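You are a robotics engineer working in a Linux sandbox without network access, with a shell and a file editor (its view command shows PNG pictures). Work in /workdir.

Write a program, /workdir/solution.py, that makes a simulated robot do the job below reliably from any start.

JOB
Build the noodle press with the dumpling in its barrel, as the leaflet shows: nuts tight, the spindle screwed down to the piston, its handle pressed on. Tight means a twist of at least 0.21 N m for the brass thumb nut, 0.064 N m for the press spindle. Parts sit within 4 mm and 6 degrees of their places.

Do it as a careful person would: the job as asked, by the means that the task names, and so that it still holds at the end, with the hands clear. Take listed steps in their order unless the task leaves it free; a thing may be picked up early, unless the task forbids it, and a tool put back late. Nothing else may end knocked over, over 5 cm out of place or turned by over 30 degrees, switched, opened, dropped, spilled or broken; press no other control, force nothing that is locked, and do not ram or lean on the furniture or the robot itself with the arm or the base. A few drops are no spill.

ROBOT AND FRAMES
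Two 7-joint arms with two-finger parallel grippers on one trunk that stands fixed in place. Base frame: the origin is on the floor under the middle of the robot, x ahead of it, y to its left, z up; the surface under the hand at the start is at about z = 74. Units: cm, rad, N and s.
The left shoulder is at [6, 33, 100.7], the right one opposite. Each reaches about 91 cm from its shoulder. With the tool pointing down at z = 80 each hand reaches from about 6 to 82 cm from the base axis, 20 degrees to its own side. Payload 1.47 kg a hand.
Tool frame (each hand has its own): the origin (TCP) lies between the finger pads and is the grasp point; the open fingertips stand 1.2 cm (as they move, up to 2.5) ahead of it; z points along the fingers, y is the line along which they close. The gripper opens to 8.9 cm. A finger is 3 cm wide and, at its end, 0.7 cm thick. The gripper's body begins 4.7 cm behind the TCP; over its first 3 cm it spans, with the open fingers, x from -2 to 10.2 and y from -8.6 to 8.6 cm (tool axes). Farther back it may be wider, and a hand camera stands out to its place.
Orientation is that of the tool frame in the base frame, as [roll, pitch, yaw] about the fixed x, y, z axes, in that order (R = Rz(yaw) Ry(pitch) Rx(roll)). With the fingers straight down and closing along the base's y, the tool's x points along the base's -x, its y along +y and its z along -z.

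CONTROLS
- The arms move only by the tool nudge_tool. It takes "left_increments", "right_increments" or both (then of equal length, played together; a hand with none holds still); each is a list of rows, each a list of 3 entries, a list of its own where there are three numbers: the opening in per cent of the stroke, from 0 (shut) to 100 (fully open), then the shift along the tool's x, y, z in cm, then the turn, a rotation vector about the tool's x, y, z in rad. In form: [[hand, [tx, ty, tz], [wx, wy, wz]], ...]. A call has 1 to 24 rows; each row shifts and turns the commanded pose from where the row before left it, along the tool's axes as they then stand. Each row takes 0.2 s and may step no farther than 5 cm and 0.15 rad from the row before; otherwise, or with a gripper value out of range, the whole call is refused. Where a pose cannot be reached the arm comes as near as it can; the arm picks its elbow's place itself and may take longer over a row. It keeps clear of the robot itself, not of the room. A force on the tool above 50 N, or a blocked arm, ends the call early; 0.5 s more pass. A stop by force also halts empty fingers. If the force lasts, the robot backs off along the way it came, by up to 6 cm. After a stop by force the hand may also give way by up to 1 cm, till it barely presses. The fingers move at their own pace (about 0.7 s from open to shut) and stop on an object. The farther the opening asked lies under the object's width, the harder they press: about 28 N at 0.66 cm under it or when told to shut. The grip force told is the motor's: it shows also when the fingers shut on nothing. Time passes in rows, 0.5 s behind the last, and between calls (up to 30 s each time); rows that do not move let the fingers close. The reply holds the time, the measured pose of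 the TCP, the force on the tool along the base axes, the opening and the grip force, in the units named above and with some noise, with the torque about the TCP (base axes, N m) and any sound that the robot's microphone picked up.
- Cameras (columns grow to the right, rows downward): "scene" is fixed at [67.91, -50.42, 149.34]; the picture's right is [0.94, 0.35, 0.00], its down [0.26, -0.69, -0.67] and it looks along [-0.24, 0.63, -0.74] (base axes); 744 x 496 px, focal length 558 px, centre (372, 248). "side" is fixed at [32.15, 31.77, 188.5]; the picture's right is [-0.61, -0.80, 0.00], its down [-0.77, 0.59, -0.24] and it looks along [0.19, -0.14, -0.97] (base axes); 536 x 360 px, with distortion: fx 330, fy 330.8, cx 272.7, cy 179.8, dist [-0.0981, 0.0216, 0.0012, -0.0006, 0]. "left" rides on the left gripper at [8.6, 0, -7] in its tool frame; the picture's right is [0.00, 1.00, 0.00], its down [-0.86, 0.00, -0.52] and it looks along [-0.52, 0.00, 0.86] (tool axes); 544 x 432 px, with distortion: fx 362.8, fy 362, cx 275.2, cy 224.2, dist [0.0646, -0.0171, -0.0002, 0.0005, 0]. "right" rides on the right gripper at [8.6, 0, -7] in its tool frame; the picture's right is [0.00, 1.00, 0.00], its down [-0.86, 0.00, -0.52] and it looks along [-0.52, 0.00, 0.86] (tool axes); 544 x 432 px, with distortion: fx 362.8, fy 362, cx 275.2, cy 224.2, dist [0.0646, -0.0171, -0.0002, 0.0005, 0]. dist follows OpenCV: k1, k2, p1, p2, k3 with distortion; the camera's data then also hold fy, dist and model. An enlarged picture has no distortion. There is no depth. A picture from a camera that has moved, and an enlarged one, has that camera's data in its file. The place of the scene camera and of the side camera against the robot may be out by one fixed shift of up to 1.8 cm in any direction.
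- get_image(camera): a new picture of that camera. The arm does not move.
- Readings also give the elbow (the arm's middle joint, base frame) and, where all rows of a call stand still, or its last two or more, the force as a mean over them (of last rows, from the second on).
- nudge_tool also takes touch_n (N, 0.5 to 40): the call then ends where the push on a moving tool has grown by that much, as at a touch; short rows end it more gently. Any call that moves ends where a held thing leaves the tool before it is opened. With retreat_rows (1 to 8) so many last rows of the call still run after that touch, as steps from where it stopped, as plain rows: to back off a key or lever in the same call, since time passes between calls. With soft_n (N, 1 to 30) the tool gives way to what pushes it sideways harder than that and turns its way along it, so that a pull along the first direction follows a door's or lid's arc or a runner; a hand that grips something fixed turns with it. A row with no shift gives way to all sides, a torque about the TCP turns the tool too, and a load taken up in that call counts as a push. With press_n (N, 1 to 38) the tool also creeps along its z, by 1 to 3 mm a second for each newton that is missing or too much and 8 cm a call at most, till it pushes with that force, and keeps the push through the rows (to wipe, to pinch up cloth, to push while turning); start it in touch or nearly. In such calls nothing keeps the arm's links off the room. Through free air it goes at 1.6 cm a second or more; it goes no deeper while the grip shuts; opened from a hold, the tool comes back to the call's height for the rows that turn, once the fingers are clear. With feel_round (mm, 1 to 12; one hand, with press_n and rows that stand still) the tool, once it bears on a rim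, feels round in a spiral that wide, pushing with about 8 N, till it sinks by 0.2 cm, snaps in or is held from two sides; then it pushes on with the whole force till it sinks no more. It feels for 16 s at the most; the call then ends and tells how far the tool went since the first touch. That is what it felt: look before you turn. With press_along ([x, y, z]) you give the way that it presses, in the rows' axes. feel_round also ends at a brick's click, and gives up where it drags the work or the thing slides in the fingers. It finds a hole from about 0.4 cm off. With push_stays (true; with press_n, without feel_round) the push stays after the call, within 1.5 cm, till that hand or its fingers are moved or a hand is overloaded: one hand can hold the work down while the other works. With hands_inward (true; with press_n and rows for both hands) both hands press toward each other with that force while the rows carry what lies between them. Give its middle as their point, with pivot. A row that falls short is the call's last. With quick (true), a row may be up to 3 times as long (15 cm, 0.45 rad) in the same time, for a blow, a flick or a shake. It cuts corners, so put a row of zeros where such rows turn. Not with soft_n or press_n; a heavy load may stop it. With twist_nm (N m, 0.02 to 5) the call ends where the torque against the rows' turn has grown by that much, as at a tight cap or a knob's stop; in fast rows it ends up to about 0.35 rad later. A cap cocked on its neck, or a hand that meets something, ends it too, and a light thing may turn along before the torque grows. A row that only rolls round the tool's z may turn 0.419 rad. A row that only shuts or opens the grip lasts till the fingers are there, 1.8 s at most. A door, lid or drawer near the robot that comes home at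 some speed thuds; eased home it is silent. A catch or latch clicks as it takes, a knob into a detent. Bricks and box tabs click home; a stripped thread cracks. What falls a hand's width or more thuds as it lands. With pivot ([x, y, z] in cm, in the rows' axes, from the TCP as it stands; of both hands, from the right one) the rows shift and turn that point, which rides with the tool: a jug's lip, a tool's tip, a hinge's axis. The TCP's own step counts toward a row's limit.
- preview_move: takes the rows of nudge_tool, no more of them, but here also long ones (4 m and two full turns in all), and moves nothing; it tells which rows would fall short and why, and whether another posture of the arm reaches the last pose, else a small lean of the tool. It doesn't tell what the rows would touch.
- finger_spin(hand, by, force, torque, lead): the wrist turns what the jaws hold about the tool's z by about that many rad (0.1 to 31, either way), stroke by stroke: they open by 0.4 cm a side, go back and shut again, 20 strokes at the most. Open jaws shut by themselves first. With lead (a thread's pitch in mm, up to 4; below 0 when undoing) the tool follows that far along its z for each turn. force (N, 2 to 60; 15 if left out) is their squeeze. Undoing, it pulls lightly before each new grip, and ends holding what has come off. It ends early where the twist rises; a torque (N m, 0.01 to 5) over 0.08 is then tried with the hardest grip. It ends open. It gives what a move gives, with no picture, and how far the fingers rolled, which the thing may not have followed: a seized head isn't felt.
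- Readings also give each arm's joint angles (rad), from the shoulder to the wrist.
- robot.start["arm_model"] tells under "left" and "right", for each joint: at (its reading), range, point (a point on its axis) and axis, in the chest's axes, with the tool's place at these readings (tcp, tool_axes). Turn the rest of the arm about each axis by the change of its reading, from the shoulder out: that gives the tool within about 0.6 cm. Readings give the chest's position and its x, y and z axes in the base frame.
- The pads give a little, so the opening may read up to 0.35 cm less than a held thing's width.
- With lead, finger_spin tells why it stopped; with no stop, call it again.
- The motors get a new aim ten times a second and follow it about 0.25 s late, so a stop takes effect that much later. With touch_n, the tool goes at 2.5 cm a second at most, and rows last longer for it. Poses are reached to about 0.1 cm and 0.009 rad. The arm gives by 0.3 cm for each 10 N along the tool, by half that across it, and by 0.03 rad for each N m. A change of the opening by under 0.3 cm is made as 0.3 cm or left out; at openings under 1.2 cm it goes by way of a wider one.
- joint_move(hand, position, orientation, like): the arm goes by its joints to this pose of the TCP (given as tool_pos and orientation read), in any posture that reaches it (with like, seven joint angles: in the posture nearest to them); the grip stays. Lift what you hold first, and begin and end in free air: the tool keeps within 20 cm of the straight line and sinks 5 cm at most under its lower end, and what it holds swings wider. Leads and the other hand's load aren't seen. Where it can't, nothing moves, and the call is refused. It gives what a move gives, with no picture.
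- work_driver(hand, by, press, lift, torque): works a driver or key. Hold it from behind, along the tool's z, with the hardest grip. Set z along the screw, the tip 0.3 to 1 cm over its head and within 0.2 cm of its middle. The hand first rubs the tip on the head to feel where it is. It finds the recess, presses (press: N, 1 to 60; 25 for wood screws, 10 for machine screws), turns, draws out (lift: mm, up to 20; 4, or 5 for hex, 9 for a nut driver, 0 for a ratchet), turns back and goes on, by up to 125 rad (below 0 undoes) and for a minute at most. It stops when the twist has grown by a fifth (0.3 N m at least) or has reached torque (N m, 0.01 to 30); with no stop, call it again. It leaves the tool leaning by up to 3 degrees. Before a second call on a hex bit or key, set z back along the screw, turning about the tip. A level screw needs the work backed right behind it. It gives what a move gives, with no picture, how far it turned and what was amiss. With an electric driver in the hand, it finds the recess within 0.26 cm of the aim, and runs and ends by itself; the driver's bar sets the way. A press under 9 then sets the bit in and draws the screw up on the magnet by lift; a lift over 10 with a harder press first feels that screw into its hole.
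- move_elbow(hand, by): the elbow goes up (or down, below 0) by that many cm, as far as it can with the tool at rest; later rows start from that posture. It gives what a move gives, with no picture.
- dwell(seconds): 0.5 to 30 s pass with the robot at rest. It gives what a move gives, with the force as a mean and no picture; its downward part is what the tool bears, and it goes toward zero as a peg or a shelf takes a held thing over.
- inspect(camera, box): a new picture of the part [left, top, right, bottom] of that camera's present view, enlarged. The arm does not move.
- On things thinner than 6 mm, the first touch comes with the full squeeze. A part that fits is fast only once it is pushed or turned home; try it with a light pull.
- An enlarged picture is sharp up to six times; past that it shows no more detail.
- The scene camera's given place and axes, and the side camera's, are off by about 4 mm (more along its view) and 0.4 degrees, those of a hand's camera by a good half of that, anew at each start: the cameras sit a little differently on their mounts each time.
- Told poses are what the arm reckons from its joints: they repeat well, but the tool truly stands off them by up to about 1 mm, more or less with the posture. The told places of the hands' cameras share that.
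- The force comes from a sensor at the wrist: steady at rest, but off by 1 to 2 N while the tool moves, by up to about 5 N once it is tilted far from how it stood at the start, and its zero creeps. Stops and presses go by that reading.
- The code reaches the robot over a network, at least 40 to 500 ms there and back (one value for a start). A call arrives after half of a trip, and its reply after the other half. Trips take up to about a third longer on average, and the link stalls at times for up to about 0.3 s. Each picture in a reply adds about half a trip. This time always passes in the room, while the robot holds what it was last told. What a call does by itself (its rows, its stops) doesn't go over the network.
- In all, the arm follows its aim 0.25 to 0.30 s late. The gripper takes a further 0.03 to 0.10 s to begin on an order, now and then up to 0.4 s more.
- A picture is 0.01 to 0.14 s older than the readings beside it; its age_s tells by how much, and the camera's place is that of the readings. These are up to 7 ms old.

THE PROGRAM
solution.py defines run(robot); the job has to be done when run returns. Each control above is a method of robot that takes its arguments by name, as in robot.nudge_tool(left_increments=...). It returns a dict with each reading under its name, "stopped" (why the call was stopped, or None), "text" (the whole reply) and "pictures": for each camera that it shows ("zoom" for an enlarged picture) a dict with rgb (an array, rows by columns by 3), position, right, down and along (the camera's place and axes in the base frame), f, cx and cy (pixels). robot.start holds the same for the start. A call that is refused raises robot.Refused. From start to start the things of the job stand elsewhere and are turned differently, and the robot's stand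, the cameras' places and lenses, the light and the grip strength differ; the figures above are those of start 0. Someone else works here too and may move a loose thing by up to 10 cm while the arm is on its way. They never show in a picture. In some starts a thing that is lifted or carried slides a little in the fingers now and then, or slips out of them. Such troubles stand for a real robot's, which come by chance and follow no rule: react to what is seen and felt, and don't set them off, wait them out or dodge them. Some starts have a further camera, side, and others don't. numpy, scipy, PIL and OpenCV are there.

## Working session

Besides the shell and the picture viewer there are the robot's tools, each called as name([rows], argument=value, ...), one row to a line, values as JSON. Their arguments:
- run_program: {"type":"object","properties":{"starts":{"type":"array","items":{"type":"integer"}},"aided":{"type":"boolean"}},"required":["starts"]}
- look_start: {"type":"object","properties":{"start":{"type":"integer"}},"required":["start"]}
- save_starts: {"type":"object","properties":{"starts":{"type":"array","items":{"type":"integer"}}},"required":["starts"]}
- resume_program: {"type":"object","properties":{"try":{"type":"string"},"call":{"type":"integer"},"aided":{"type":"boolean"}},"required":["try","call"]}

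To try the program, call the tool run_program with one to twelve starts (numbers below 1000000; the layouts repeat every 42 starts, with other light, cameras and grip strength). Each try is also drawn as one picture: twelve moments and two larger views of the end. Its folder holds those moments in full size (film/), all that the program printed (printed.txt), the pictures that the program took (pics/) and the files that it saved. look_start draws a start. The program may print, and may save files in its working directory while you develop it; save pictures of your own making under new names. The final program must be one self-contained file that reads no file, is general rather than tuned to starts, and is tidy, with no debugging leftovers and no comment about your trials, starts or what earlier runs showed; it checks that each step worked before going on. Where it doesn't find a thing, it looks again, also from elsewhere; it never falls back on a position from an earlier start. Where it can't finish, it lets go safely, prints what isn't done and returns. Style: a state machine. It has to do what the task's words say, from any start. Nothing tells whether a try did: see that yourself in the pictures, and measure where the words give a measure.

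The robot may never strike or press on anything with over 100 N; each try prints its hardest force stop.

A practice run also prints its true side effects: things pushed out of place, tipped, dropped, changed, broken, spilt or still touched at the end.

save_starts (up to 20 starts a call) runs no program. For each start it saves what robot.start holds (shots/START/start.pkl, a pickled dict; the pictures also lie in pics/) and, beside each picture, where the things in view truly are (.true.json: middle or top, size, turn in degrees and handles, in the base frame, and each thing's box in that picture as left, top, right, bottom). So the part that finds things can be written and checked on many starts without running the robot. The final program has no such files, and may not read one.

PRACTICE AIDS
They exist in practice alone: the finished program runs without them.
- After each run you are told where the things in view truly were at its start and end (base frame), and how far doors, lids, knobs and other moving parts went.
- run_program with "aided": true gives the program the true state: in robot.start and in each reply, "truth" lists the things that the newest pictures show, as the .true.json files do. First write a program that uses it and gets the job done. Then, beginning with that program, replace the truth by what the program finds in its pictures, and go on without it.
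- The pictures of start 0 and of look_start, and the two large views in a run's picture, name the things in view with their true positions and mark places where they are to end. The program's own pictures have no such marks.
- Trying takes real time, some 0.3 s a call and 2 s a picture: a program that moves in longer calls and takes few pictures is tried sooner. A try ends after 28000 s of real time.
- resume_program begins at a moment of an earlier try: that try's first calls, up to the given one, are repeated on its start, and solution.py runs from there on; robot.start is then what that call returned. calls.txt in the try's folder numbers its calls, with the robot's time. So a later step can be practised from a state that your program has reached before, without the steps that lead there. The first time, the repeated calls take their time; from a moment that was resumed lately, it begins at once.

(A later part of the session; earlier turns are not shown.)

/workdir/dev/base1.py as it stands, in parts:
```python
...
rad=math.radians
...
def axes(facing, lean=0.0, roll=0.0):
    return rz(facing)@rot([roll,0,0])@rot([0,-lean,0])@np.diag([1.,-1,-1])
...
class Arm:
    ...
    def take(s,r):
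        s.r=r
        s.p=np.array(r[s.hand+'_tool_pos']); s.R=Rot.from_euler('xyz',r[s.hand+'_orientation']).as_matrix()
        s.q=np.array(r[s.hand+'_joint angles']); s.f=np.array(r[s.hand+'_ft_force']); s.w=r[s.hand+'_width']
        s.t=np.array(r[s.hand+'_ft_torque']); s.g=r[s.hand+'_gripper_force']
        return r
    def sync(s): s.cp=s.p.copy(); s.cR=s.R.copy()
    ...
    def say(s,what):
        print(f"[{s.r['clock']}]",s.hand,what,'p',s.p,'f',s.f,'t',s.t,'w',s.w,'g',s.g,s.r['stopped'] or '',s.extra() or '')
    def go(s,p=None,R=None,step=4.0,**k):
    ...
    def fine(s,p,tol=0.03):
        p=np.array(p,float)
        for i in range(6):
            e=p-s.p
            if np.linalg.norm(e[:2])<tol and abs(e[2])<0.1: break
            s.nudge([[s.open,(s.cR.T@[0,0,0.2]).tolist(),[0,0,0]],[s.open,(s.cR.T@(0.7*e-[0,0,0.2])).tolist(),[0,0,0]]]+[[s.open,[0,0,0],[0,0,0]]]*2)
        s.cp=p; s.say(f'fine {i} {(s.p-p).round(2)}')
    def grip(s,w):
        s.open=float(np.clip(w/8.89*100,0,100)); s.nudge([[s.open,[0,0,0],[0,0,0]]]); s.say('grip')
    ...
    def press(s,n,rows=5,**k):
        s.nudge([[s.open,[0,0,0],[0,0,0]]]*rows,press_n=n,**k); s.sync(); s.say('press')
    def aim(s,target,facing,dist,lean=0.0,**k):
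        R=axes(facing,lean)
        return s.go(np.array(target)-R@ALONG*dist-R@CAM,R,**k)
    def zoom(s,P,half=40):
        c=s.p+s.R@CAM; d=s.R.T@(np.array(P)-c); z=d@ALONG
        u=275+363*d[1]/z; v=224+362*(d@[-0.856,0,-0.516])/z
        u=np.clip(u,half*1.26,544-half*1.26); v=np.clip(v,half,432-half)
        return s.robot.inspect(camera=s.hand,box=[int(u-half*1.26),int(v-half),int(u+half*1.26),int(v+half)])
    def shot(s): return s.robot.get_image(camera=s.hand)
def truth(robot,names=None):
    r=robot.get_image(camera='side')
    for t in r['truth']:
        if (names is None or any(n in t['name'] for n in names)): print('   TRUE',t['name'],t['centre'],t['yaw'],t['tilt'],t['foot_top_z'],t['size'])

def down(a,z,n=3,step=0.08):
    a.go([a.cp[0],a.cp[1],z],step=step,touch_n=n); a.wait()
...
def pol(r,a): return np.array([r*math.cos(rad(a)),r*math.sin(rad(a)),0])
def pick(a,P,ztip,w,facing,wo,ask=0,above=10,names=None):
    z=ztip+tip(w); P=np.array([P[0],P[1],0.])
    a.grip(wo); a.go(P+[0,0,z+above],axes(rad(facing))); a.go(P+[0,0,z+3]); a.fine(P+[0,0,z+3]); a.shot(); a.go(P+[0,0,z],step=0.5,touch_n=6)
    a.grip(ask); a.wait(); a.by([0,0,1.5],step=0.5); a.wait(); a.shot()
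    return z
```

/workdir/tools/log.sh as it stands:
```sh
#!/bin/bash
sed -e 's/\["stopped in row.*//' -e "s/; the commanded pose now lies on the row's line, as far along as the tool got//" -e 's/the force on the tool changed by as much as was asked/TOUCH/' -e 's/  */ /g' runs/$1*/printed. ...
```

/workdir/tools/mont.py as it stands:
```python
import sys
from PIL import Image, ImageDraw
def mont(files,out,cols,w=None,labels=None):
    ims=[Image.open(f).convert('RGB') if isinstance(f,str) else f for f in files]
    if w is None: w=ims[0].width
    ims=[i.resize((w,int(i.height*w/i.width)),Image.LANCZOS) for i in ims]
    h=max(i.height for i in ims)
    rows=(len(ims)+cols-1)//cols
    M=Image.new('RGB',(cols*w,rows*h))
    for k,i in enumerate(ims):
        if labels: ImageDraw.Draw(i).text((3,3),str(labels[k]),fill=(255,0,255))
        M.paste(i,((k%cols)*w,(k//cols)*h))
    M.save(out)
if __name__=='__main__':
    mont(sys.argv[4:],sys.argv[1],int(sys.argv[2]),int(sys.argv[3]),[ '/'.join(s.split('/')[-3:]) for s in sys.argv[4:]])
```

```bash
cd /workdir; tools/log.sh 018 | cut -c1-200 | grep -v 'go err.*[0-9] $' ; python3 tools/mont.py v/a.png 5 380 $(ls runs/018_start0/pics/*.png | grep -v side | sort); tail -2 runs/018_start0/calls.txt
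```

```text
[365.5] right grip p [ 48.75 -18. 78.71] f [-1.3 -0.1 3.6] t [-0.03 -0.08 0. ] w 3.61 g 4.5 
[366.6] right mean [-1.3, -0.22, 3.37] p [ 48.75 -18. 78.71] f [-1.3 -0.1 3.4] t [-0.06 -0.09 -0.01] w 3.61 g 4.4 
[368.9] right mean [-0.34, 0.18, 0.05] p [ 48.71 -18.05 80.06] f [-0.5 0.1 -0.1] t [-0.02 -0.08 -0.01] w 3.61 g 3.5 
 TRUE rice dumpling [48.7, -18.0, 77.5] -90.0 0 [75.8, 79.2] [4.2, 4.2, 3.4]
[376.3] right mean [-0.43, -0.09, 0.1] p [53.99 4.02 79.41] f [-0.5 -0.1 0.1] t [ 0. -0.09 0. ] w 3.61 g 4.2 
[379.7] right mean [-0.61, -0.17, 2.78] p [53.97 4. 78.7 ] f [-0.3 0. 2.7] t [-0.01 -0.06 0. ] w 3.61 g 4.0 
[380.7] right grip p [53.99 3.99 78.6 ] f [-0.3 -0.1 0.7] t [ 0.01 -0.05 -0.01] w 5.62 g 0.0 
 TRUE rice dumpling [54.0, 4.0, 76.1] -90.0 0 [74.4, 77.8] [4.2, 4.2, 3.4]
[390.8] left grip p [ 53.94 4.04 103.13] f [0.2 0. 0. ] t [0.02 0.04 0. ] w 5.59 g 0.0 
[396.2] left fine 2 [0.01 0.02 0.02] p [54.01 4.02 81.74] f [ 0.1 0. -0.3] t [0.01 0.01 0.01] w 5.59 g 0.0 
[400.0] left grip p [54.01 3.96 78.79] f [ 0.8 -0.9 2.1] t [0.01 0.08 0.01] w 3.65 g 3.7 
[401.1] left mean [0.77, -1.07, 2.45] p [54.01 3.98 78.79] f [ 0.7 -1.1 2.7] t [-0.03 0.06 0. ] w 3.65 g 2.8 
[403.4] left mean [-0.06, -0.09, -0.66] p [53.99 4.07 80.23] f [-0.1 -0.1 -0.7] t [ 0.02 -0.01 -0.01] w 3.65 g 2.5 
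 TRUE rice dumpling [53.9, 4.1, 77.5] -90.0 0 [75.8, 79.2] [4.2, 4.2, 3.4]
[414.5] left fine 4 [ 0.01 -0.01 0.03] p [61.21 24.99 94.95] f [ 0.1 0.1 -0.4] t [-0.01 0.02 0. ] w 3.65 g 3.3 
 TRUE rice dumpling [61.1, 25.1, 92.3] -90.0 0 [90.6, 94.0] [4.2, 4.2, 3.4]
[423.2] left mean [0.36, -0.21, -0.19] p [61.19 24.96 92.49] f [ 0.4 -0.2 -0.2] t [ 0.03 0.06 -0.01] w 3.65 g 2.8 
 TRUE rice dumpling [61.1, 25.0, 89.8] -90.0 0 [88.1, 91.5] [4.2, 4.2, 3.4]
[425.3] left grip p [61.19 24.95 92.37] f [ 0.5 -0.1 0.4] t [ 0.02 0.08 -0.01] w 5.02 g 0.1 
[426.4] left mean [0.54, -0.1, 0.43] p [61.19 24.95 92.39] f [0.5 0. 0.3] t [ 0.01 0.09 -0.01] w 5.02 g 0.1 
 TRUE press barrel [61.3, 24.9, 86.7] -90.0 0 [83.6, 89.8] [5.4, 5.4, 6.2]
 TRUE rice dumpling [61.1, 25.0, 85.3] -98.0 0 [83.6, 87.0] [4.2, 4.2, 3.4]
[433.1] left grip p [ 54.14 -8.53 102.99] f [0.2 0.1 0.1] t [-0.01 0.03 -0.01] w 3.5 g 0.1 
[437.0] left fine 1 [ 0. -0.03 -0.05] p [54.2 -8.53 83.05] f [ 0.2 -0.2 0. ] t [0.04 0.02 0. ] w 3.5 g 0.1 
[440.3] left grip p [54.15 -8.47 80.02] f [0.3 0.4 0.3] t [-0.04 0.02 0.01] w 1.6 g 27.7 
[441.4] left mean [0.55, 0.24, 0.24] p [54.14 -8.47 80.02] f [0.5 0.4 0.3] t [-0.03 0.04 0.01] w 1.6 g 27.4 
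[443.7] left mean [0.68, -0.32, -2.42] p [54.18 -8.44 81.46] f [ 0.6 -0.3 -2.4] t [ 0.05 0.08 -0.01] w 1.6 g 27.8 
 TRUE press piston [54.2, -8.5, 78.5] -90.0 0 [75.9, 81.1] [4.6, 4.6, 5.2]
[458.1] left fine 5 [0.03 0.03 0.02] p [61.23 25.03 96.32] f [ 0.3 -0.1 -2.3] t [0.02 0.04 0. ] w 1.6 g 27.8 
 TRUE press piston [61.2, 25.0, 93.3] -90.0 0 [90.7, 95.9] [4.6, 4.6, 5.2]
[468.4] left mean [0.16, -0.52, -0.15] p [61.15 25.03 92.62] f [ 0.2 -0.6 0. ] t [0.12 0.05 0. ] w 1.6 g 28.2 
 TRUE rice dumpling [61.1, 25.0, 85.3] -98.0 0 [83.6, 87.0] [4.2, 4.2, 3.4]
 TRUE press piston [61.2, 25.0, 89.6] -90.0 0 [87.0, 92.2] [4.6, 4.6, 5.2]
[469.8] left grip p [61.17 25.02 92.52] f [ 0.2 -0.1 0.1] t [0.01 0.02 0. ] w 3.04 g 0.1 
[470.9] left mean [0.26, -0.19, 0.12] p [61.17 25.02 92.53] f [ 0.1 -0.3 0.1] t [0.05 0.02 0. ] w 3.04 g 0.0 
 TRUE press barrel [61.2, 24.9, 86.7] -90.0 0 [83.6, 89.8] [5.4, 5.4, 6.2]
 TRUE rice dumpling [61.1, 25.0, 85.3] -98.0 0 [83.6, 87.0] [4.2, 4.2, 3.4]
 TRUE press piston [61.2, 25.0, 89.6] -90.0 0 [87.0, 92.2] [4.6, 4.6, 5.2]
[475.4] left grip p [ 62.67 6.55 102.91] f [ 0.4 0. -0.1] t [0.01 0.06 0. ] w 3.53 g 0.1 
[477.8] left fine 0 [ 0.01 -0.02 -0.08] p [62.71 6.48 86.32] f [ 0.2 0. -0.2] t [ 0.01 0.04 -0.01] w 3.53 g 0.0 
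[481.2] left grip p [62.73 6.49 83.3 ] f [ 0.5 -0.1 0. ] t [0. 0.07 0. ] w 1.56 g 28.2 
[482.4] left mean [0.5, -0.15, 0.28] p [62.72 6.49 83.3 ] f [ 0.5 -0.4 0.4] t [0.04 0.03 0. ] w 1.56 g 28.2 
[484.7] left mean [0.37, -0.17, -0.92] p [62.66 6.48 84.78] f [ 0.3 0. -1. ] t [0. 0.05 0. ] w 1.56 g 28.2 
 TRUE brass sleeve [62.6, 6.5, 80.6] -90.0 0 [75.9, 85.4] [1.6, 1.5, 9.5]
 TRUE brass sleeve [62.7, -1.0, 79.1] -90.0 0 [74.4, 83.9] [1.6, 1.5, 9.5]
 TRUE brass sleeve [62.7, -8.5, 79.1] -90.0 0 [74.4, 83.9] [1.6, 1.5, 9.5]
[497.8] left fine 3 [ 0.01 -0.02 0.03] p [ 68.41 24.98 104.93] f [ 0.6 -0.2 -1.1] t [ 0.04 0.1 -0.01] w 1.56 g 28.0 
 TRUE brass sleeve [68.4, 24.9, 100.8] -31.0 0 [96.0, 105.5] [1.6, 1.5, 9.5]
 TRUE brass sleeve [62.7, -1.0, 79.1] -90.0 0 [74.4, 83.9] [1.6, 1.5, 9.5]
 TRUE brass sleeve [62.7, -8.5, 79.1] -90.0 0 [74.4, 83.9] [1.6, 1.5, 9.5]
[503.6] left mean [0.38, 0.09, -1.18] p [ 68.46 25. 103.44] f [ 0.3 0.2 -1.1] t [-0.01 0.03 -0.01] w 1.56 g 27.1 
 TRUE brass sleeve [68.4, 25.0, 99.3] -31.0 0 [94.5, 104.0] [1.6, 1.5, 9.5]
 TRUE brass sleeve [62.7, -1.0, 79.1] -90.0 0 [74.4, 83.9] [1.6, 1.5, 9.5]
 TRUE brass sleeve [62.7, -8.5, 79.1] -90.0 0 [74.4, 83.9] [1.6, 1.5, 9.5]
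[511.5] left go err [-0.02 0. 0.4 ] [0. 0. 0.] q [ 0.04 0.59 0.12 1.34 -0.06 1.22 0.16] p [68.38 24.98 92.9 ] f [ 0.6 -0.4 0.1] t [ 0.08 0. -0.01] w 1.56 g 28.1 stopped in row 11 (left hand): TOUCH 
[512.6] left mean [0.63, -0.29, 0.02] p [68.38 24.98 92.9 ] f [ 0.7 -0.3 0. ] t [ 0.07 0.02 -0.01] w 1.56 g 27.6 
[513.6] left grip p [68.38 24.98 92.9 ] f [ 0.3 -0.4 0.1] t [ 0.07 0.04 -0.01] w 3.0 g 0.1 
 TRUE brass sleeve [68.3, 25.0, 88.7] -31.0 0 [84.0, 93.5] [1.6, 1.5, 9.5]
 TRUE brass sleeve [62.7, -1.0, 79.1] -90.0 0 [74.4, 83.9] [1.6, 1.5, 9.5]
 TRUE brass sleeve [62.7, -8.5, 79.1] -90.0 0 [74.4, 83.9] [1.6, 1.5, 9.5]
389 515.1 s get_image
390 515.3 s get_image
```

View /workdir/v/a.png

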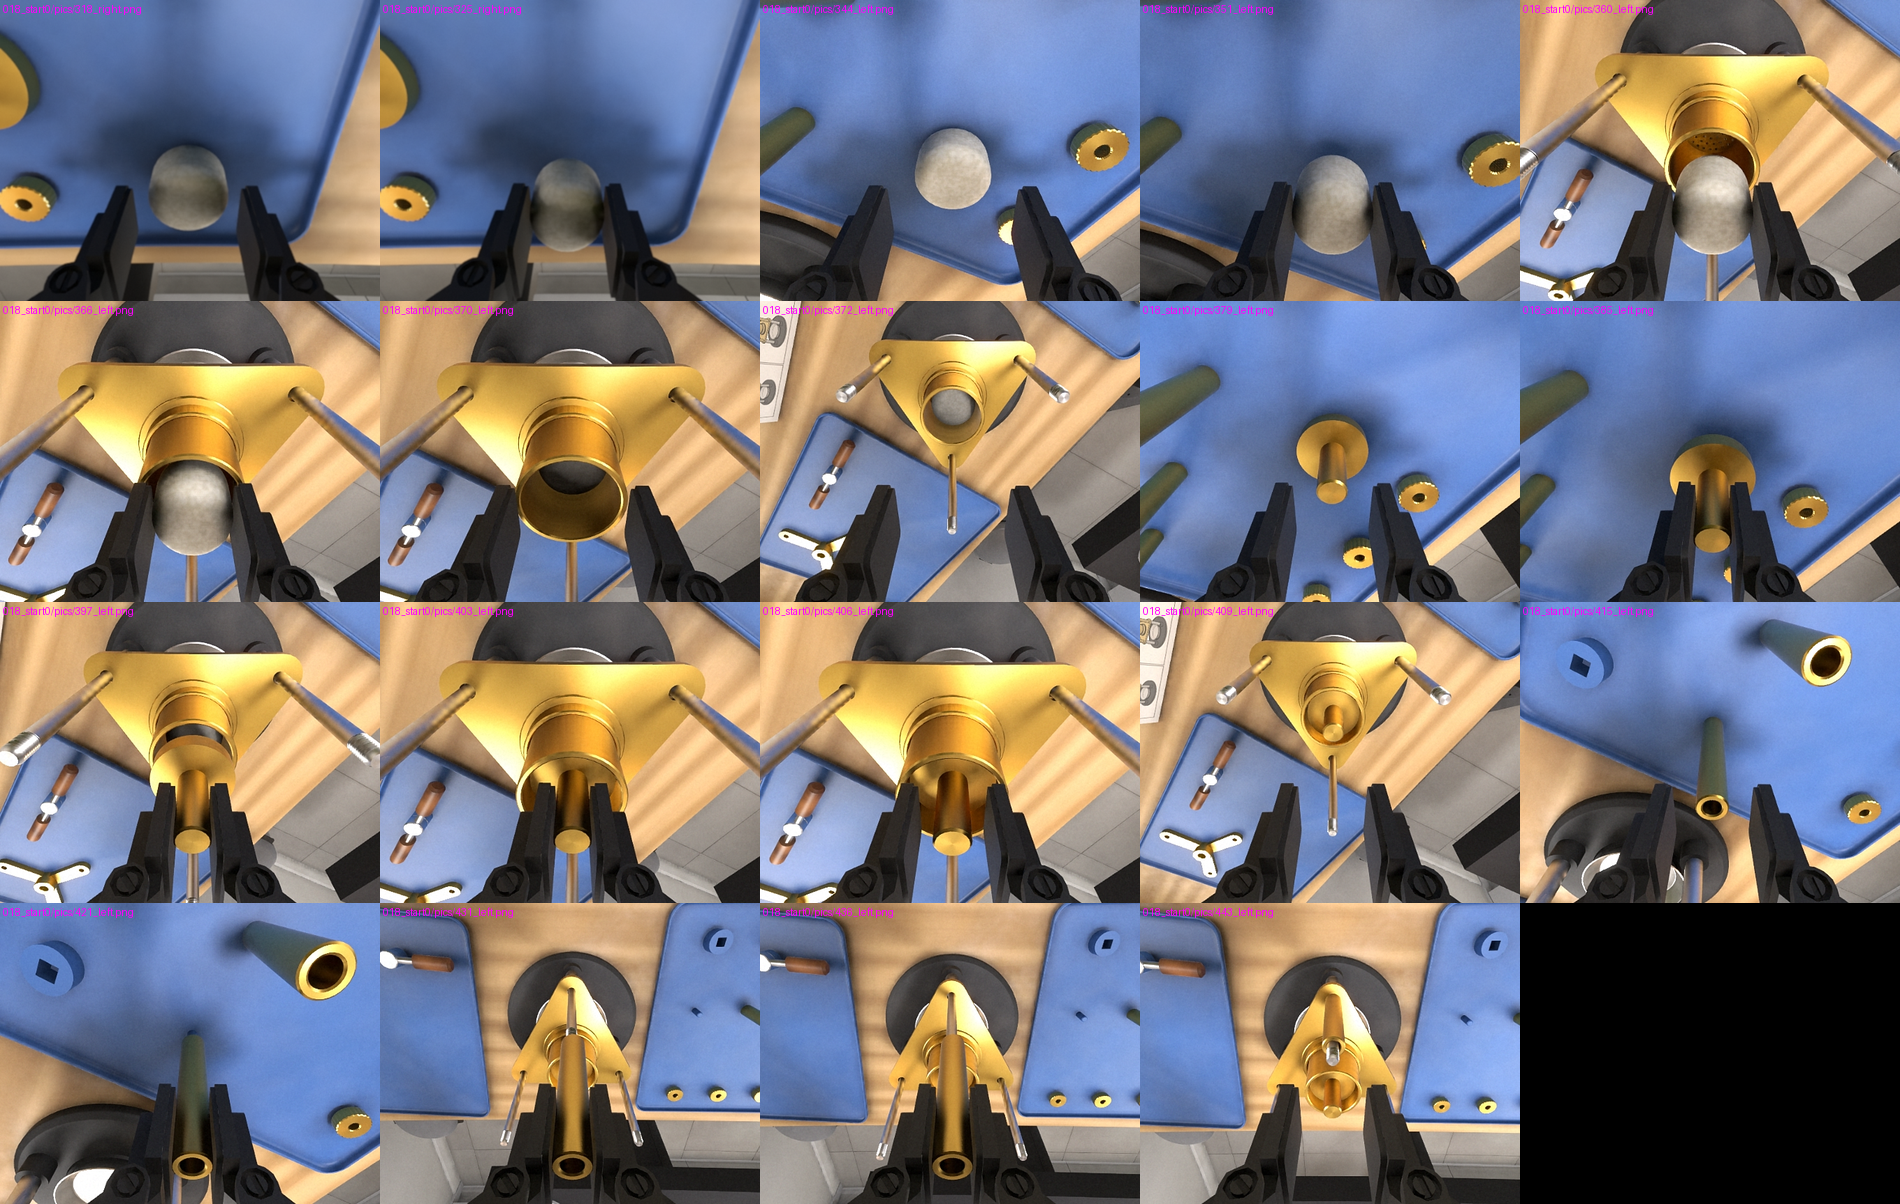

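```bash
cd /workdir; cat > dev/t10.py <<'EOF'
def run(robot):
    L=Arm(robot,'left'); Q=Arm(robot,'right')
    F=np.array([61.2,25,0])
    L.aim([62.7,6.5,74.8],rad(-60),20); L.zoom([62.7,6.5,74.8],36)
    for y,ang,fc in ((-1,120,0),(-8.5,240,0)):
        P=np.array([62.7,y,0]); T=F+pol(7.2,ang)
        L.go([58,5,105],axes(rad(-40)))
        z=pick(L,P,80.9,1.6,-40,3.5)
        L.go(P+[0,0,96]);L.go([56,8,z+95.4-74.4+1.5],axes(rad(fc)));L.go(T+[0,0,z+95.4-74.4+1.5]); L.go(T+[0,0,z+95.4-74.4+0.5]); L.fine(L.cp)
        down(L,z+94.4-74.4,n=2,step=0.08); truth(robot,['sleeve'])
        if L.p[2]<z+94.8-74.4:
            L.go(T+[0,0,z+84.5-74.4],step=0.5,touch_n=4); down(L,z+83.5-74.4); L.grip(3.0); L.go(T+[0,0,102])
        else: return
    P=np.array([67.8,67.3,0])-pol(1.8,-4)
    L.go([58,55,102],axes(rad(-4)))
    L.grip(8.89); L.aim(P+[0,0,75.2],rad(-4),24); L.shot()
    z=pick(L,P,75.35,3.2,-4,5.0); truth(robot,['yoke'])
    L.go([60,55,101]); L.go(F+[0,0,z+95.4-74.4+1.5],axes(0)); L.go(F+[0,0,z+95.4-74.4+0.5]); L.fine(L.cp); L.shot(); truth(robot,['yoke'])
    down(L,z+93.0-74.4); truth(robot,['yoke']); L.shot()
    if L.p[2]>z+94-74.4: L.press(8,feel_round=3); truth(robot,['yoke'])
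    L.grip(5); L.go(F+[0,0,103]); L.shot(); truth(robot,['yoke'])
    P=np.array([47.2,6.5,0])
    L.go(P+[0,0,103],axes(rad(-40)))
    L.aim(P+[0,0,75.5],rad(-40),15); L.zoom(P+[0,0,75.5],50)
    z=pick(L,P,74.7,2.8,-40,4.5); truth(robot,['nut'])
    T=F+pol(7.2,240)
    L.go(P+[0,0,101]); L.go(T+[0,0,101]); L.go(T+[0,0,z+95.4-74.4+0.5]); L.fine(L.cp); L.shot()
    down(L,z+94.4-74.4); truth(robot,['nut']); L.shot()
EOF
cat dev/base1.py dev/t10.py > solution.py
```

```text
(no output)
```

resume_program(try="018_start0", call=390, aided=true)

```text
start 0: the program ran to its end; ended at 705 s after 139 calls; force stops 0; side effects: press nut0 is still touched; picture: runs/019_start0/film.png
truly, at the start (base frame, cm): cast iron press foot middle [61.2, 25.0, 75.6], turned -90.0 degrees; catch dish middle [49.5, 48.2, 75.2], turned -94.0 degrees; three-cornered plate middle [52.4, 68.5, 74.8], turned -94.0 degrees; three-armed yoke middle [67.8, 67.3, 75.4], turned -94.0 degrees; press leg middle [72.2, 6.5, 84.4], turned -90.0 degrees; brass sleeve middle [62.7, 6.5, 79.1], turned -90.0 degrees; press leg middle [72.2, -1.0, 84.4], turned -90.0 degrees; brass sleeve middle [62.7, -1.0, 79.1], turned -90.0 degrees; press leg middle [72.2, -8.5, 84.4], turned -90.0 degrees; brass sleeve middle [62.7, -8.5, 79.1], turned -90.0 degrees; holed die cup middle [60.4, 46.3, 75.6], turned -94.0 degrees; press barrel middle [62.7, -18.0, 77.5], turned -90.0 degrees; rice dumpling middle [48.7, -18.0, 76.1], turned -90.0 degrees; press piston middle [54.2, -8.5, 77.0], turned -90.0 degrees; brass thumb nut middle [47.2, 6.5, 75.1], turned -90.0 degrees; brass thumb nut middle [47.2, -1.0, 75.1], turned -90.0 degrees
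truly, at the end (base frame, cm): cast iron press foot middle [61.2, 25.0, 75.6], turned -90.0 degrees; catch dish middle [61.1, 25.1, 76.2], turned -96.0 degrees; three-cornered plate middle [63.0, 25.1, 83.6], turned -90.0 degrees; three-armed yoke middle [63.0, 25.0, 94.5], turned -90.0 degrees; press leg middle [57.6, 18.8, 85.5], turned -30.0 degrees; brass sleeve middle [68.3, 25.0, 88.7], turned -31.0 degrees; press leg middle [57.6, 31.2, 85.4], turned -60.0 degrees; brass sleeve middle [57.6, 31.2, 88.7], turned -50.0 degrees; press leg middle [68.4, 25.0, 85.4], turned -90.0 degrees; brass sleeve middle [57.5, 18.8, 88.8], turned -50.0 degrees; holed die cup middle [61.2, 25.0, 84.4], turned -94.0 degrees; press barrel middle [61.3, 25.0, 86.7], turned -90.0 degrees; press piston middle [61.2, 25.0, 89.6], turned -90.0 degrees; brass thumb nut middle [57.5, 18.8, 95.7], turned -89.0 degrees; brass thumb nut middle [47.2, -1.0, 75.1], turned -90.0 degrees; brass thumb nut middle [47.2, -8.5, 75.1], turned -90.0 degrees
0.32  0.19  2.15 -0.1   0.67 -0.05] p [47.26  6.4  80.12] f [ 0.5 -0.1  0.2] t [ 0.01  0.06 -0.01] w 4.48 g 0.1  
[678.3] left fine 5 [ 0.   -0.04  0.03] p [47.2   6.46 80.2 ] f [ 0.2 -0.1 -0.1] t [0.02 0.03 0.  ] w 4.48 g 0.1  
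[680.3] left go err [ 0.05 -0.03  0.03] [ 0.002 -0.    -0.005] q [ 0.39  0.39  0.18  2.16 -0.13  0.6  -0.03] p [47.25  6.47 77.2 ] f [ 0.1 -0.2 -0.4] t [0.04 0.01 0.  ] w 4.48 g 0.0  
[681.7] left grip p [47.25  6.46 77.18] f [ 0.2 -0.3 -0.2] t [0.05 0.04 0.01] w 2.77 g 28.0  
[682.8] left mean [0.0, -0.24, -0.26] p [47.25  6.46 77.18] f [ 0.  -0.2 -0.4] t [0.04 0.01 0.01] w 2.77 g 28.1  
[684.0] left go err [-0.04  0.02 -0.01] [0. 0. 0.] q [ 0.38  0.35  0.19  2.16 -0.11  0.63 -0.04] p [47.21  6.49 78.69] f [-0.1  0.2 -0.3] t [-0.03 -0.01  0.  ] w 2.77 g 27.8  
[685.1] left mean [0.0, 0.12, -0.4] p [47.22  6.49 78.67] f [ 0.1  0.  -0.3] t [-0.01  0.01  0.  ] w 2.77 g 27.5  
   TRUE brass thumb nut [47.1, 6.5, 76.6] -90.0 0 [75.9, 77.3] [2.8, 2.8, 1.4]
   TRUE brass thumb nut [47.2, -1.0, 75.1] -90.0 0 [74.4, 75.8] [2.8, 2.8, 1.4]
[688.1] left go err [-0.03  0.03 -0.04] [0. 0. 0.] q [ 0.35  0.04  0.22  1.87 -0.01  1.23 -0.11] p [ 47.17   6.53 100.96] f [ 0.1  0.  -0.9] t [ 0.03  0.02 -0.01] w 2.77 g 27.8  
[690.5] left go err [ 0.02 -0.03 -0.02] [0. 0. 0.] q [ 0.19  0.2   0.09  1.67 -0.02  1.27 -0.41] p [ 57.62  18.73 100.98] f [ 0.1 -0.2 -0.2] t [ 0.04  0.02 -0.01] w 2.77 g 27.7  
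[691.5] left go err [-0.05 -0.02  0.01] [0. 0. 0.] q [ 0.19  0.21  0.09  1.73 -0.02  1.2  -0.41] p [57.55 18.74 98.68] f [ 0.4  0.3 -0.5] t [-0.04  0.06  0.  ] w 2.77 g 27.6  
[700.1] left fine 5 [-0.08  0.05  0.09] p [57.52 18.81 98.76] f [-0.3 -0.2 -0.4] t [ 0.05 -0.05  0.  ] w 2.77 g 28.6  
[703.2] left go err [-0.05  0.06  0.67] [0. 0. 0.] q [ 0.19  0.21  0.09  1.75 -0.02  1.18 -0.41] p [57.55 18.82 97.84] f [ 0.6 -0.2  0.4] t [0.02 0.04 0.  ] w 2.77 g 27.8 stopped in row 12 (left hand): the force on the tool changed by as much as was asked; the commanded pose now lies on the row's line, as far along as the tool got ["stopped in row 12 (left hand): the force on the tool changed by as much as was asked; the commanded pose now lies on the row's line, as far along as the tool got"]
[704.4] left mean [0.82, -0.18, 0.56] p [57.55 18.82 97.84] f [ 0.8 -0.2  0.6] t [ 0.02  0.05 -0.01] w 2.77 g 28.0  
   TRUE brass thumb nut [57.5, 18.8, 95.7] -89.0 0 [95.0, 96.5] [2.8, 2.8, 1.4]
   TRUE brass thumb nut [47.2, -1.0, 75.1] -90.0 0 [74.4, 75.8] [2.8, 2.8, 1.4]
```

```bash
cd /workdir; tools/log.sh 019 | cut -c1-200 | grep -v 'go err.*[0-9] $' | tail -42; python3 tools/mont.py v/a.png 4 450 $(ls runs/019_start0/pics/*.png | grep -v side | sort | tail -12); tail -2 runs/019_start0/calls.txt
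```

```text
[564.1] left grip p [57.61 31.21 93.04] f [0.1 0.3 0. ] t [-0.05 0.02 -0.01] w 3.04 g 0.0 
[568.4] left grip p [ 57.98 4.98 104.98] f [ 0.4 -0.1 0. ] t [ 0. 0.06 -0.02] w 3.53 g 0.1 
[579.9] left fine 5 [-0.02 0.01 -0.01] p [62.68 -8.49 86.39] f [ 0.2 -0.1 -0.5] t [ 0.03 0.03 -0.01] w 3.53 g 0.0 
[583.2] left grip p [62.71 -8.53 83.41] f [0.3 0.2 0.1] t [-0.03 0.04 -0.01] w 1.6 g 27.7 
[584.3] left mean [0.41, 0.08, 0.01] p [62.71 -8.53 83.41] f [0.4 0.2 0.1] t [-0.02 0.05 -0.01] w 1.6 g 27.9 
[586.6] left mean [0.17, -0.24, -1.27] p [62.67 -8.51 84.87] f [ 0.2 -0.3 -1.3] t [ 0.05 0.02 -0.01] w 1.6 g 27.5 
[588.3] left go err [-0.14 0.09 -2.43] [ 0.005 0.005 -0. ] q [ 0.61 1.13 0.09 0.38 -0.09 1.63 -0.05] p [62.56 -8.41 93.57] f [ 0.1 -0.2 -1.4] t [ 0.03 0.01 -0.02] w 1.6 g 28.4 ['left hand out of reach
[601.0] left fine 5 [-0.03 0.02 0. ] p [ 57.57 18.78 104.9 ] f [ 0. 0. -1.4] t [ 0.01 0. -0.01] w 1.6 g 28.1 
[606.6] left mean [0.05, -0.01, -0.63] p [ 57.54 18.77 103.33] f [ 0.1 0. -0.4] t [ 0. 0.02 -0.01] w 1.6 g 28.0 
 TRUE brass sleeve [68.3, 25.0, 88.7] -31.0 0 [84.0, 93.5] [1.6, 1.5, 9.5]
 TRUE brass sleeve [57.6, 31.2, 88.7] -50.0 0 [84.0, 93.5] [1.6, 1.5, 9.5]
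 TRUE brass sleeve [57.5, 18.8, 99.1] -50.0 0 [94.3, 103.8] [1.6, 1.5, 9.5]
[614.1] left go err [-0.01 0.02 0.5 ] [0. 0. 0.] q [ 0.39 0.25 -0.14 1.84 0.04 1.06 0.24] p [57.56 18.77 93. ] f [0.4 0. 0.3] t [ 0. 0.01 -0.01] w 1.6 g 27.3 stopped in row 11 (left hand): TOUCH 
[615.2] left mean [0.34, -0.01, 0.18] p [57.56 18.77 93. ] f [0.2 0.1 0.2] t [ 0. 0.01 -0.01] w 1.6 g 27.8 
[616.3] left grip p [57.56 18.77 93. ] f [ 0.1 -0.2 0.1] t [ 0.04 0.01 -0.01] w 3.04 g 0.0 
[621.4] left grip p [ 57.99 54.92 102.01] f [ 0.4 0. -0.1] t [ 0.01 0.07 -0.01] w 8.89 g 0.0 
[623.3] left go err [-1.03 -1.02 1.08] [ 0.004 -0.004 -0.002] q [-0.44 1.19 -0.26 0.38 0.23 1.58 -0.6 ] p [68.75 66.14 89.82] f [-0.3 0. 0.1] t [-0.01 -0.05 -0.01] w 8.89 g 0.0 ['left hand out of reac
[624.6] left grip p [68.77 66.13 89.78] f [ 0.1 -0.1 0. ] t [ 0.02 0.02 -0.01] w 5.02 g 0.1 
[629.8] left fine 2 [ 0.02 -0.02 -0.05] p [66.02 67.41 80.75] f [ 0.2 0. -0.5] t [ 0. 0.03 -0.01] w 5.02 g 0.1 
[632.8] left grip p [65.96 67.41 77.75] f [ 0.7 -0.5 0.3] t [ 0.02 0.12 -0.05] w 3.38 g 27.9 
[633.9] left mean [0.52, -0.42, 0.08] p [65.94 67.41 77.75] f [ 0.9 0. -0.2] t [ 0.21 0.01 -0.02] w 3.38 g 28.3 
[636.3] left mean [0.25, 0.11, -4.22] p [65.99 67.41 79.23] f [ 0.4 0.1 -4.2] t [-0.01 0.05 -0.02] w 3.38 g 28.2 
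 TRUE three-armed yoke [67.7, 67.3, 76.9] -94.0 0 [75.9, 77.9] [15.1, 13.4, 2.0]
[650.4] left fine 5 [ 0.02 -0.04 0.03] p [61.22 24.96 99.33] f [ 0.4 0. -4.4] t [ 0.01 0.05 -0.01] w 3.38 g 28.3 
 TRUE three-armed yoke [63.0, 25.0, 97.0] -90.0 0 [96.0, 98.0] [15.1, 13.4, 2.0]
[659.0] left go err [-0.02 0. 0.45] [-0. 0. 0.] q [ 0.16 0.3 -0.02 1.66 0.01 1.18 0.14] p [61.18 25. 96.85] f [-0.3 0.2 -2.9] t [-0.07 -0.03 0. ] w 3.38 g 28.3 stopped in row 11 (left hand): TOUCH 
[660.1] left mean [-0.34, 0.23, -2.92] p [61.19 25. 96.85] f [-0.4 0.3 -3. ] t [-0.07 -0.03 -0.01] w 3.38 g 27.6 
 TRUE three-armed yoke [63.0, 25.0, 94.5] -90.0 0 [93.5, 95.5] [15.1, 13.4, 2.0]
[661.5] left grip p [61.2 25. 96.88] f [ 0. -0.3 -0.4] t [ 0.04 0. -0.01] w 4.98 g 0.0 
 TRUE three-armed yoke [63.0, 25.0, 94.5] -90.0 0 [93.5, 95.5] [15.1, 13.4, 2.0]
[667.7] left grip p [46.6 7.03 81.3 ] f [ 0.2 -0.2 -0.3] t [0.01 0.02 0. ] w 4.48 g 0.1 
[678.3] left fine 5 [ 0. -0.04 0.03] p [47.2 6.46 80.2 ] f [ 0.2 -0.1 -0.1] t [0.02 0.03 0. ] w 4.48 g 0.1 
[681.7] left grip p [47.25 6.46 77.18] f [ 0.2 -0.3 -0.2] t [0.05 0.04 0.01] w 2.77 g 28.0 
[682.8] left mean [0.0, -0.24, -0.26] p [47.25 6.46 77.18] f [ 0. -0.2 -0.4] t [0.04 0.01 0.01] w 2.77 g 28.1 
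[685.1] left mean [0.0, 0.12, -0.4] p [47.22 6.49 78.67] f [ 0.1 0. -0.3] t [-0.01 0.01 0. ] w 2.77 g 27.5 
 TRUE brass thumb nut [47.1, 6.5, 76.6] -90.0 0 [75.9, 77.3] [2.8, 2.8, 1.4]
 TRUE brass thumb nut [47.2, -1.0, 75.1] -90.0 0 [74.4, 75.8] [2.8, 2.8, 1.4]
[700.1] left fine 5 [-0.08 0.05 0.09] p [57.52 18.81 98.76] f [-0.3 -0.2 -0.4] t [ 0.05 -0.05 0. ] w 2.77 g 28.6 
[703.2] left go err [-0.05 0.06 0.67] [0. 0. 0.] q [ 0.19 0.21 0.09 1.75 -0.02 1.18 -0.41] p [57.55 18.82 97.84] f [ 0.6 -0.2 0.4] t [0.02 0.04 0. ] w 2.77 g 27.8 stopped in row 12 (left hand): TOUCH 
[704.4] left mean [0.82, -0.18, 0.56] p [57.55 18.82 97.84] f [ 0.8 -0.2 0.6] t [ 0.02 0.05 -0.01] w 2.77 g 28.0 
 TRUE brass thumb nut [57.5, 18.8, 95.7] -89.0 0 [95.0, 96.5] [2.8, 2.8, 1.4]
 TRUE brass thumb nut [47.2, -1.0, 75.1] -90.0 0 [74.4, 75.8] [2.8, 2.8, 1.4]
528 704.5 s get_image
529 704.6 s get_image
```

View /workdir/v/a.png

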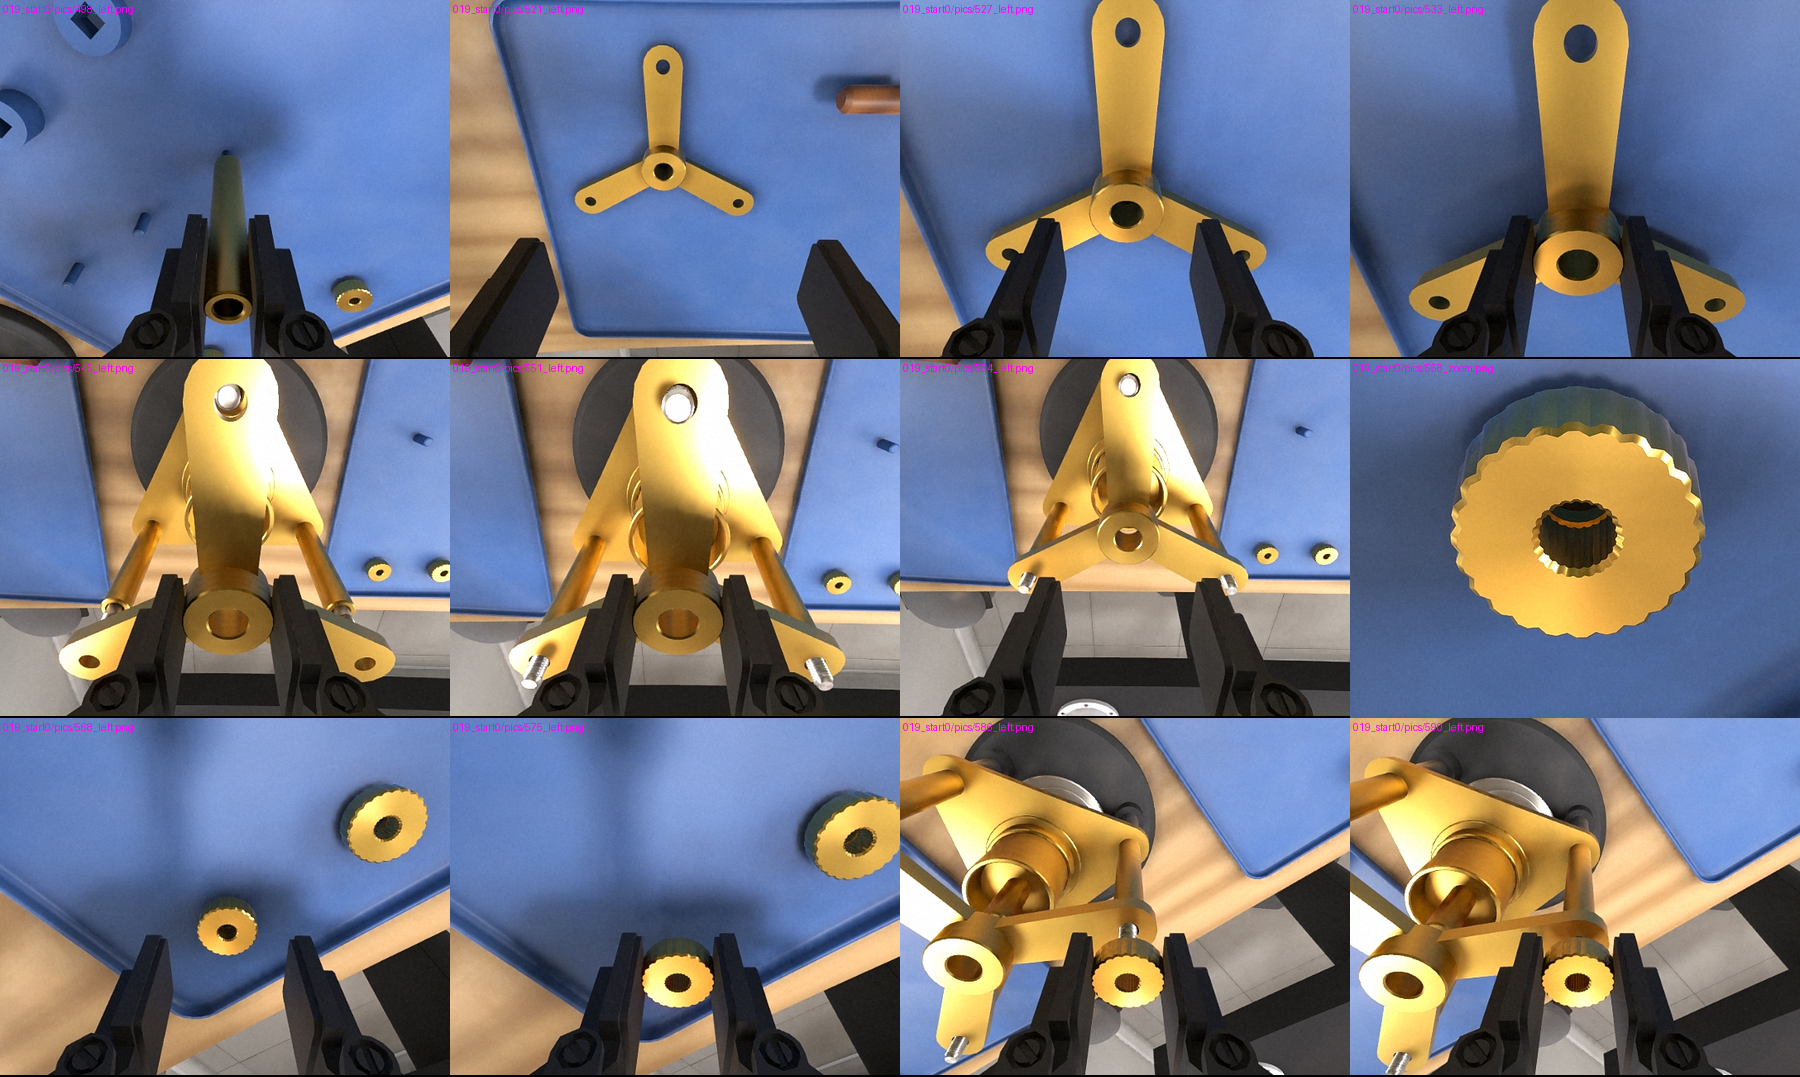

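```bash
cd /workdir; cat > dev/t11.py <<'EOF'
def spin(a,**k):
    a.take(a.robot.finger_spin(hand=a.hand,**k)); a.sync(); a.say(f'spin {k} q {a.q.round(2)}'); print({x:y for x,y in a.r.items() if not x.startswith(('left_','right_','chest','text','pictures','truth'))})
def run(robot):
    L=Arm(robot,'left'); Q=Arm(robot,'right')
    F=np.array([61.2,25,0])
    for i in range(5):
        spin(L,by=12,lead=1.25,torque=0.35,force=15); truth(robot,['nut']); L.shot()
EOF
cat dev/base1.py dev/t11.py > solution.py
```

```text
(no output)
```

resume_program(try="019_start0", call=529, aided=true)

```text
start 0: the program ran to its end; ended at 879 s after 15 calls; force stops 0; side effects: none; picture: runs/020_start0/film.png
truly, at the start (base frame, cm): cast iron press foot middle [61.2, 25.0, 75.6], turned -90.0 degrees; catch dish middle [49.5, 48.2, 75.2], turned -94.0 degrees; three-cornered plate middle [52.4, 68.5, 74.8], turned -94.0 degrees; three-armed yoke middle [67.8, 67.3, 75.4], turned -94.0 degrees; press leg middle [72.2, 6.5, 84.4], turned -90.0 degrees; brass sleeve middle [62.7, 6.5, 79.1], turned -90.0 degrees; press leg middle [72.2, -1.0, 84.4], turned -90.0 degrees; brass sleeve middle [62.7, -1.0, 79.1], turned -90.0 degrees; press leg middle [72.2, -8.5, 84.4], turned -90.0 degrees; brass sleeve middle [62.7, -8.5, 79.1], turned -90.0 degrees; holed die cup middle [60.4, 46.3, 75.6], turned -94.0 degrees; press barrel middle [62.7, -18.0, 77.5], turned -90.0 degrees; rice dumpling middle [48.7, -18.0, 76.1], turned -90.0 degrees; press piston middle [54.2, -8.5, 77.0], turned -90.0 degrees; brass thumb nut middle [47.2, 6.5, 75.1], turned -90.0 degrees; brass thumb nut middle [47.2, -1.0, 75.1], turned -90.0 degrees
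truly, at the end (base frame, cm): cast iron press foot middle [61.2, 25.0, 75.6], turned -90.0 degrees; catch dish middle [61.1, 25.1, 76.2], turned -96.0 degrees; three-cornered plate middle [63.0, 25.1, 83.6], turned -90.0 degrees; three-armed yoke middle [63.0, 25.0, 94.5], turned -90.0 degrees; press leg middle [57.6, 18.8, 85.4], turned -32.0 degrees; brass sleeve middle [68.3, 24.9, 88.7], turned -31.0 degrees; brass sleeve middle [57.6, 31.2, 88.7], turned -50.0 degrees; press leg middle [68.4, 25.0, 85.4], turned -90.0 degrees; brass sleeve middle [57.5, 18.8, 88.7], turned -50.0 degrees; holed die cup middle [61.2, 25.0, 84.4], turned -94.0 degrees; press barrel middle [61.2, 24.9, 86.7], turned -90.0 degrees; press piston middle [61.2, 25.0, 89.6], turned -90.0 degrees; brass thumb nut middle [57.6, 18.8, 95.0], turned -117.0 degrees; brass thumb nut middle [47.2, -1.0, 75.1], turned -90.0 degrees; brass thumb nut middle [47.2, -8.5, 75.1], turned -90.0 degrees; press spindle middle [72.2, -18.0, 78.6], turned -90.0 degrees
t spin {'by': 12, 'lead': 1.25, 'torque': 0.35, 'force': 15} q [-0.04  0.22  0.34  1.77 -0.08  1.16 -2.39] p [57.66 18.8  97.32] f [ 0.3 -0.3 -0.4] t [0.06 0.03 0.  ] w 4.1 g 0.1  ['fingers rolled: 12.008', 'strokes: 5']
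{'stopped': None, 'clock': 794.4, 'fingers rolled': 12.008, 'strokes': 5}
   TRUE brass thumb nut [57.6, 18.8, 95.3] -21.0 0 [94.6, 96.0] [2.8, 2.8, 1.4]
   TRUE brass thumb nut [47.2, -1.0, 75.1] -90.0 0 [74.4, 75.8] [2.8, 2.8, 1.4]
   TRUE brass thumb nut [47.2, -8.5, 75.1] -90.0 0 [74.4, 75.8] [2.8, 2.8, 1.4]
[843.1] left spin {'by': 12, 'lead': 1.25, 'torque': 0.35, 'force': 15} q [ 0.01  0.2   0.29  1.79 -0.06  1.13 -1.83] p [57.46 18.77 97.1 ] f [ 0.3 -0.2 -0.3] t [0.03 0.04 0.  ] w 4.1 g 0.1  ['fingers rolled: 12.008', 'strokes: 5']
{'stopped': None, 'clock': 843.1, 'fingers rolled': 12.008, 'strokes': 5}
   TRUE brass thumb nut [57.5, 18.8, 95.0] 11.0 0 [94.3, 95.7] [2.8, 2.8, 1.4]
   TRUE brass thumb nut [47.2, -1.0, 75.1] -90.0 0 [74.4, 75.8] [2.8, 2.8, 1.4]
   TRUE brass thumb nut [47.2, -8.5, 75.1] -90.0 0 [74.4, 75.8] [2.8, 2.8, 1.4]
[867.1] left spin {'by': 12, 'lead': 1.25, 'torque': 0.35, 'force': 15} q [ 0.15  0.2   0.13  1.79 -0.03  1.13  0.01] p [57.63 18.76 97.05] f [ 0.3 -0.2  0.2] t [0.03 0.05 0.  ] w 4.14 g 0.0 the twist at the wrist rose to the torque asked for ['fingers rolled: 2.234', 'strokes: 3', 'stopped: the twist at the wrist rose to the torque asked for']
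{'stopped': 'the twist at the wrist rose to the torque asked for', 'clock': 867.1, 'fingers rolled': 2.234, 'strokes': 3}
   TRUE brass thumb nut [57.6, 18.8, 95.0] -117.0 0 [94.3, 95.7] [2.8, 2.8, 1.4]
   TRUE brass thumb nut [47.2, -1.0, 75.1] -90.0 0 [74.4, 75.8] [2.8, 2.8, 1.4]
   TRUE brass thumb nut [47.2, -8.5, 75.1] -90.0 0 [74.4, 75.8] [2.8, 2.8, 1.4]
[878.7] left spin {'by': 12, 'lead': 1.25, 'torque': 0.35, 'force': 15} q [ 0.15  0.2   0.13  1.79 -0.03  1.13 -0.  ] p [57.64 18.75 97.05] f [ 0.4 -0.1  0.1] t [0.02 0.06 0.  ] w 4.14 g 0.0 the twist at the wrist rose to the torque asked for ['fingers rolled: 0.017', 'strokes: 2', 'stopped: the twist at the wrist rose to the torque asked for']
{'stopped': 'the twist at the wrist rose to the torque asked for', 'clock': 878.7, 'fingers rolled': 0.017, 'strokes': 2}
   TRUE brass thumb nut [57.6, 18.8, 95.0] -117.0 0 [94.3, 95.7] [2.8, 2.8, 1.4]
   TRUE brass thumb nut [47.2, -1.0, 75.1] -90.0 0 [74.4, 75.8] [2.8, 2.8, 1.4]
   TRUE brass thumb nut [47.2, -8.5, 75.1] -90.0 0 [74.4, 75.8] [2.8, 2.8, 1.4]
```

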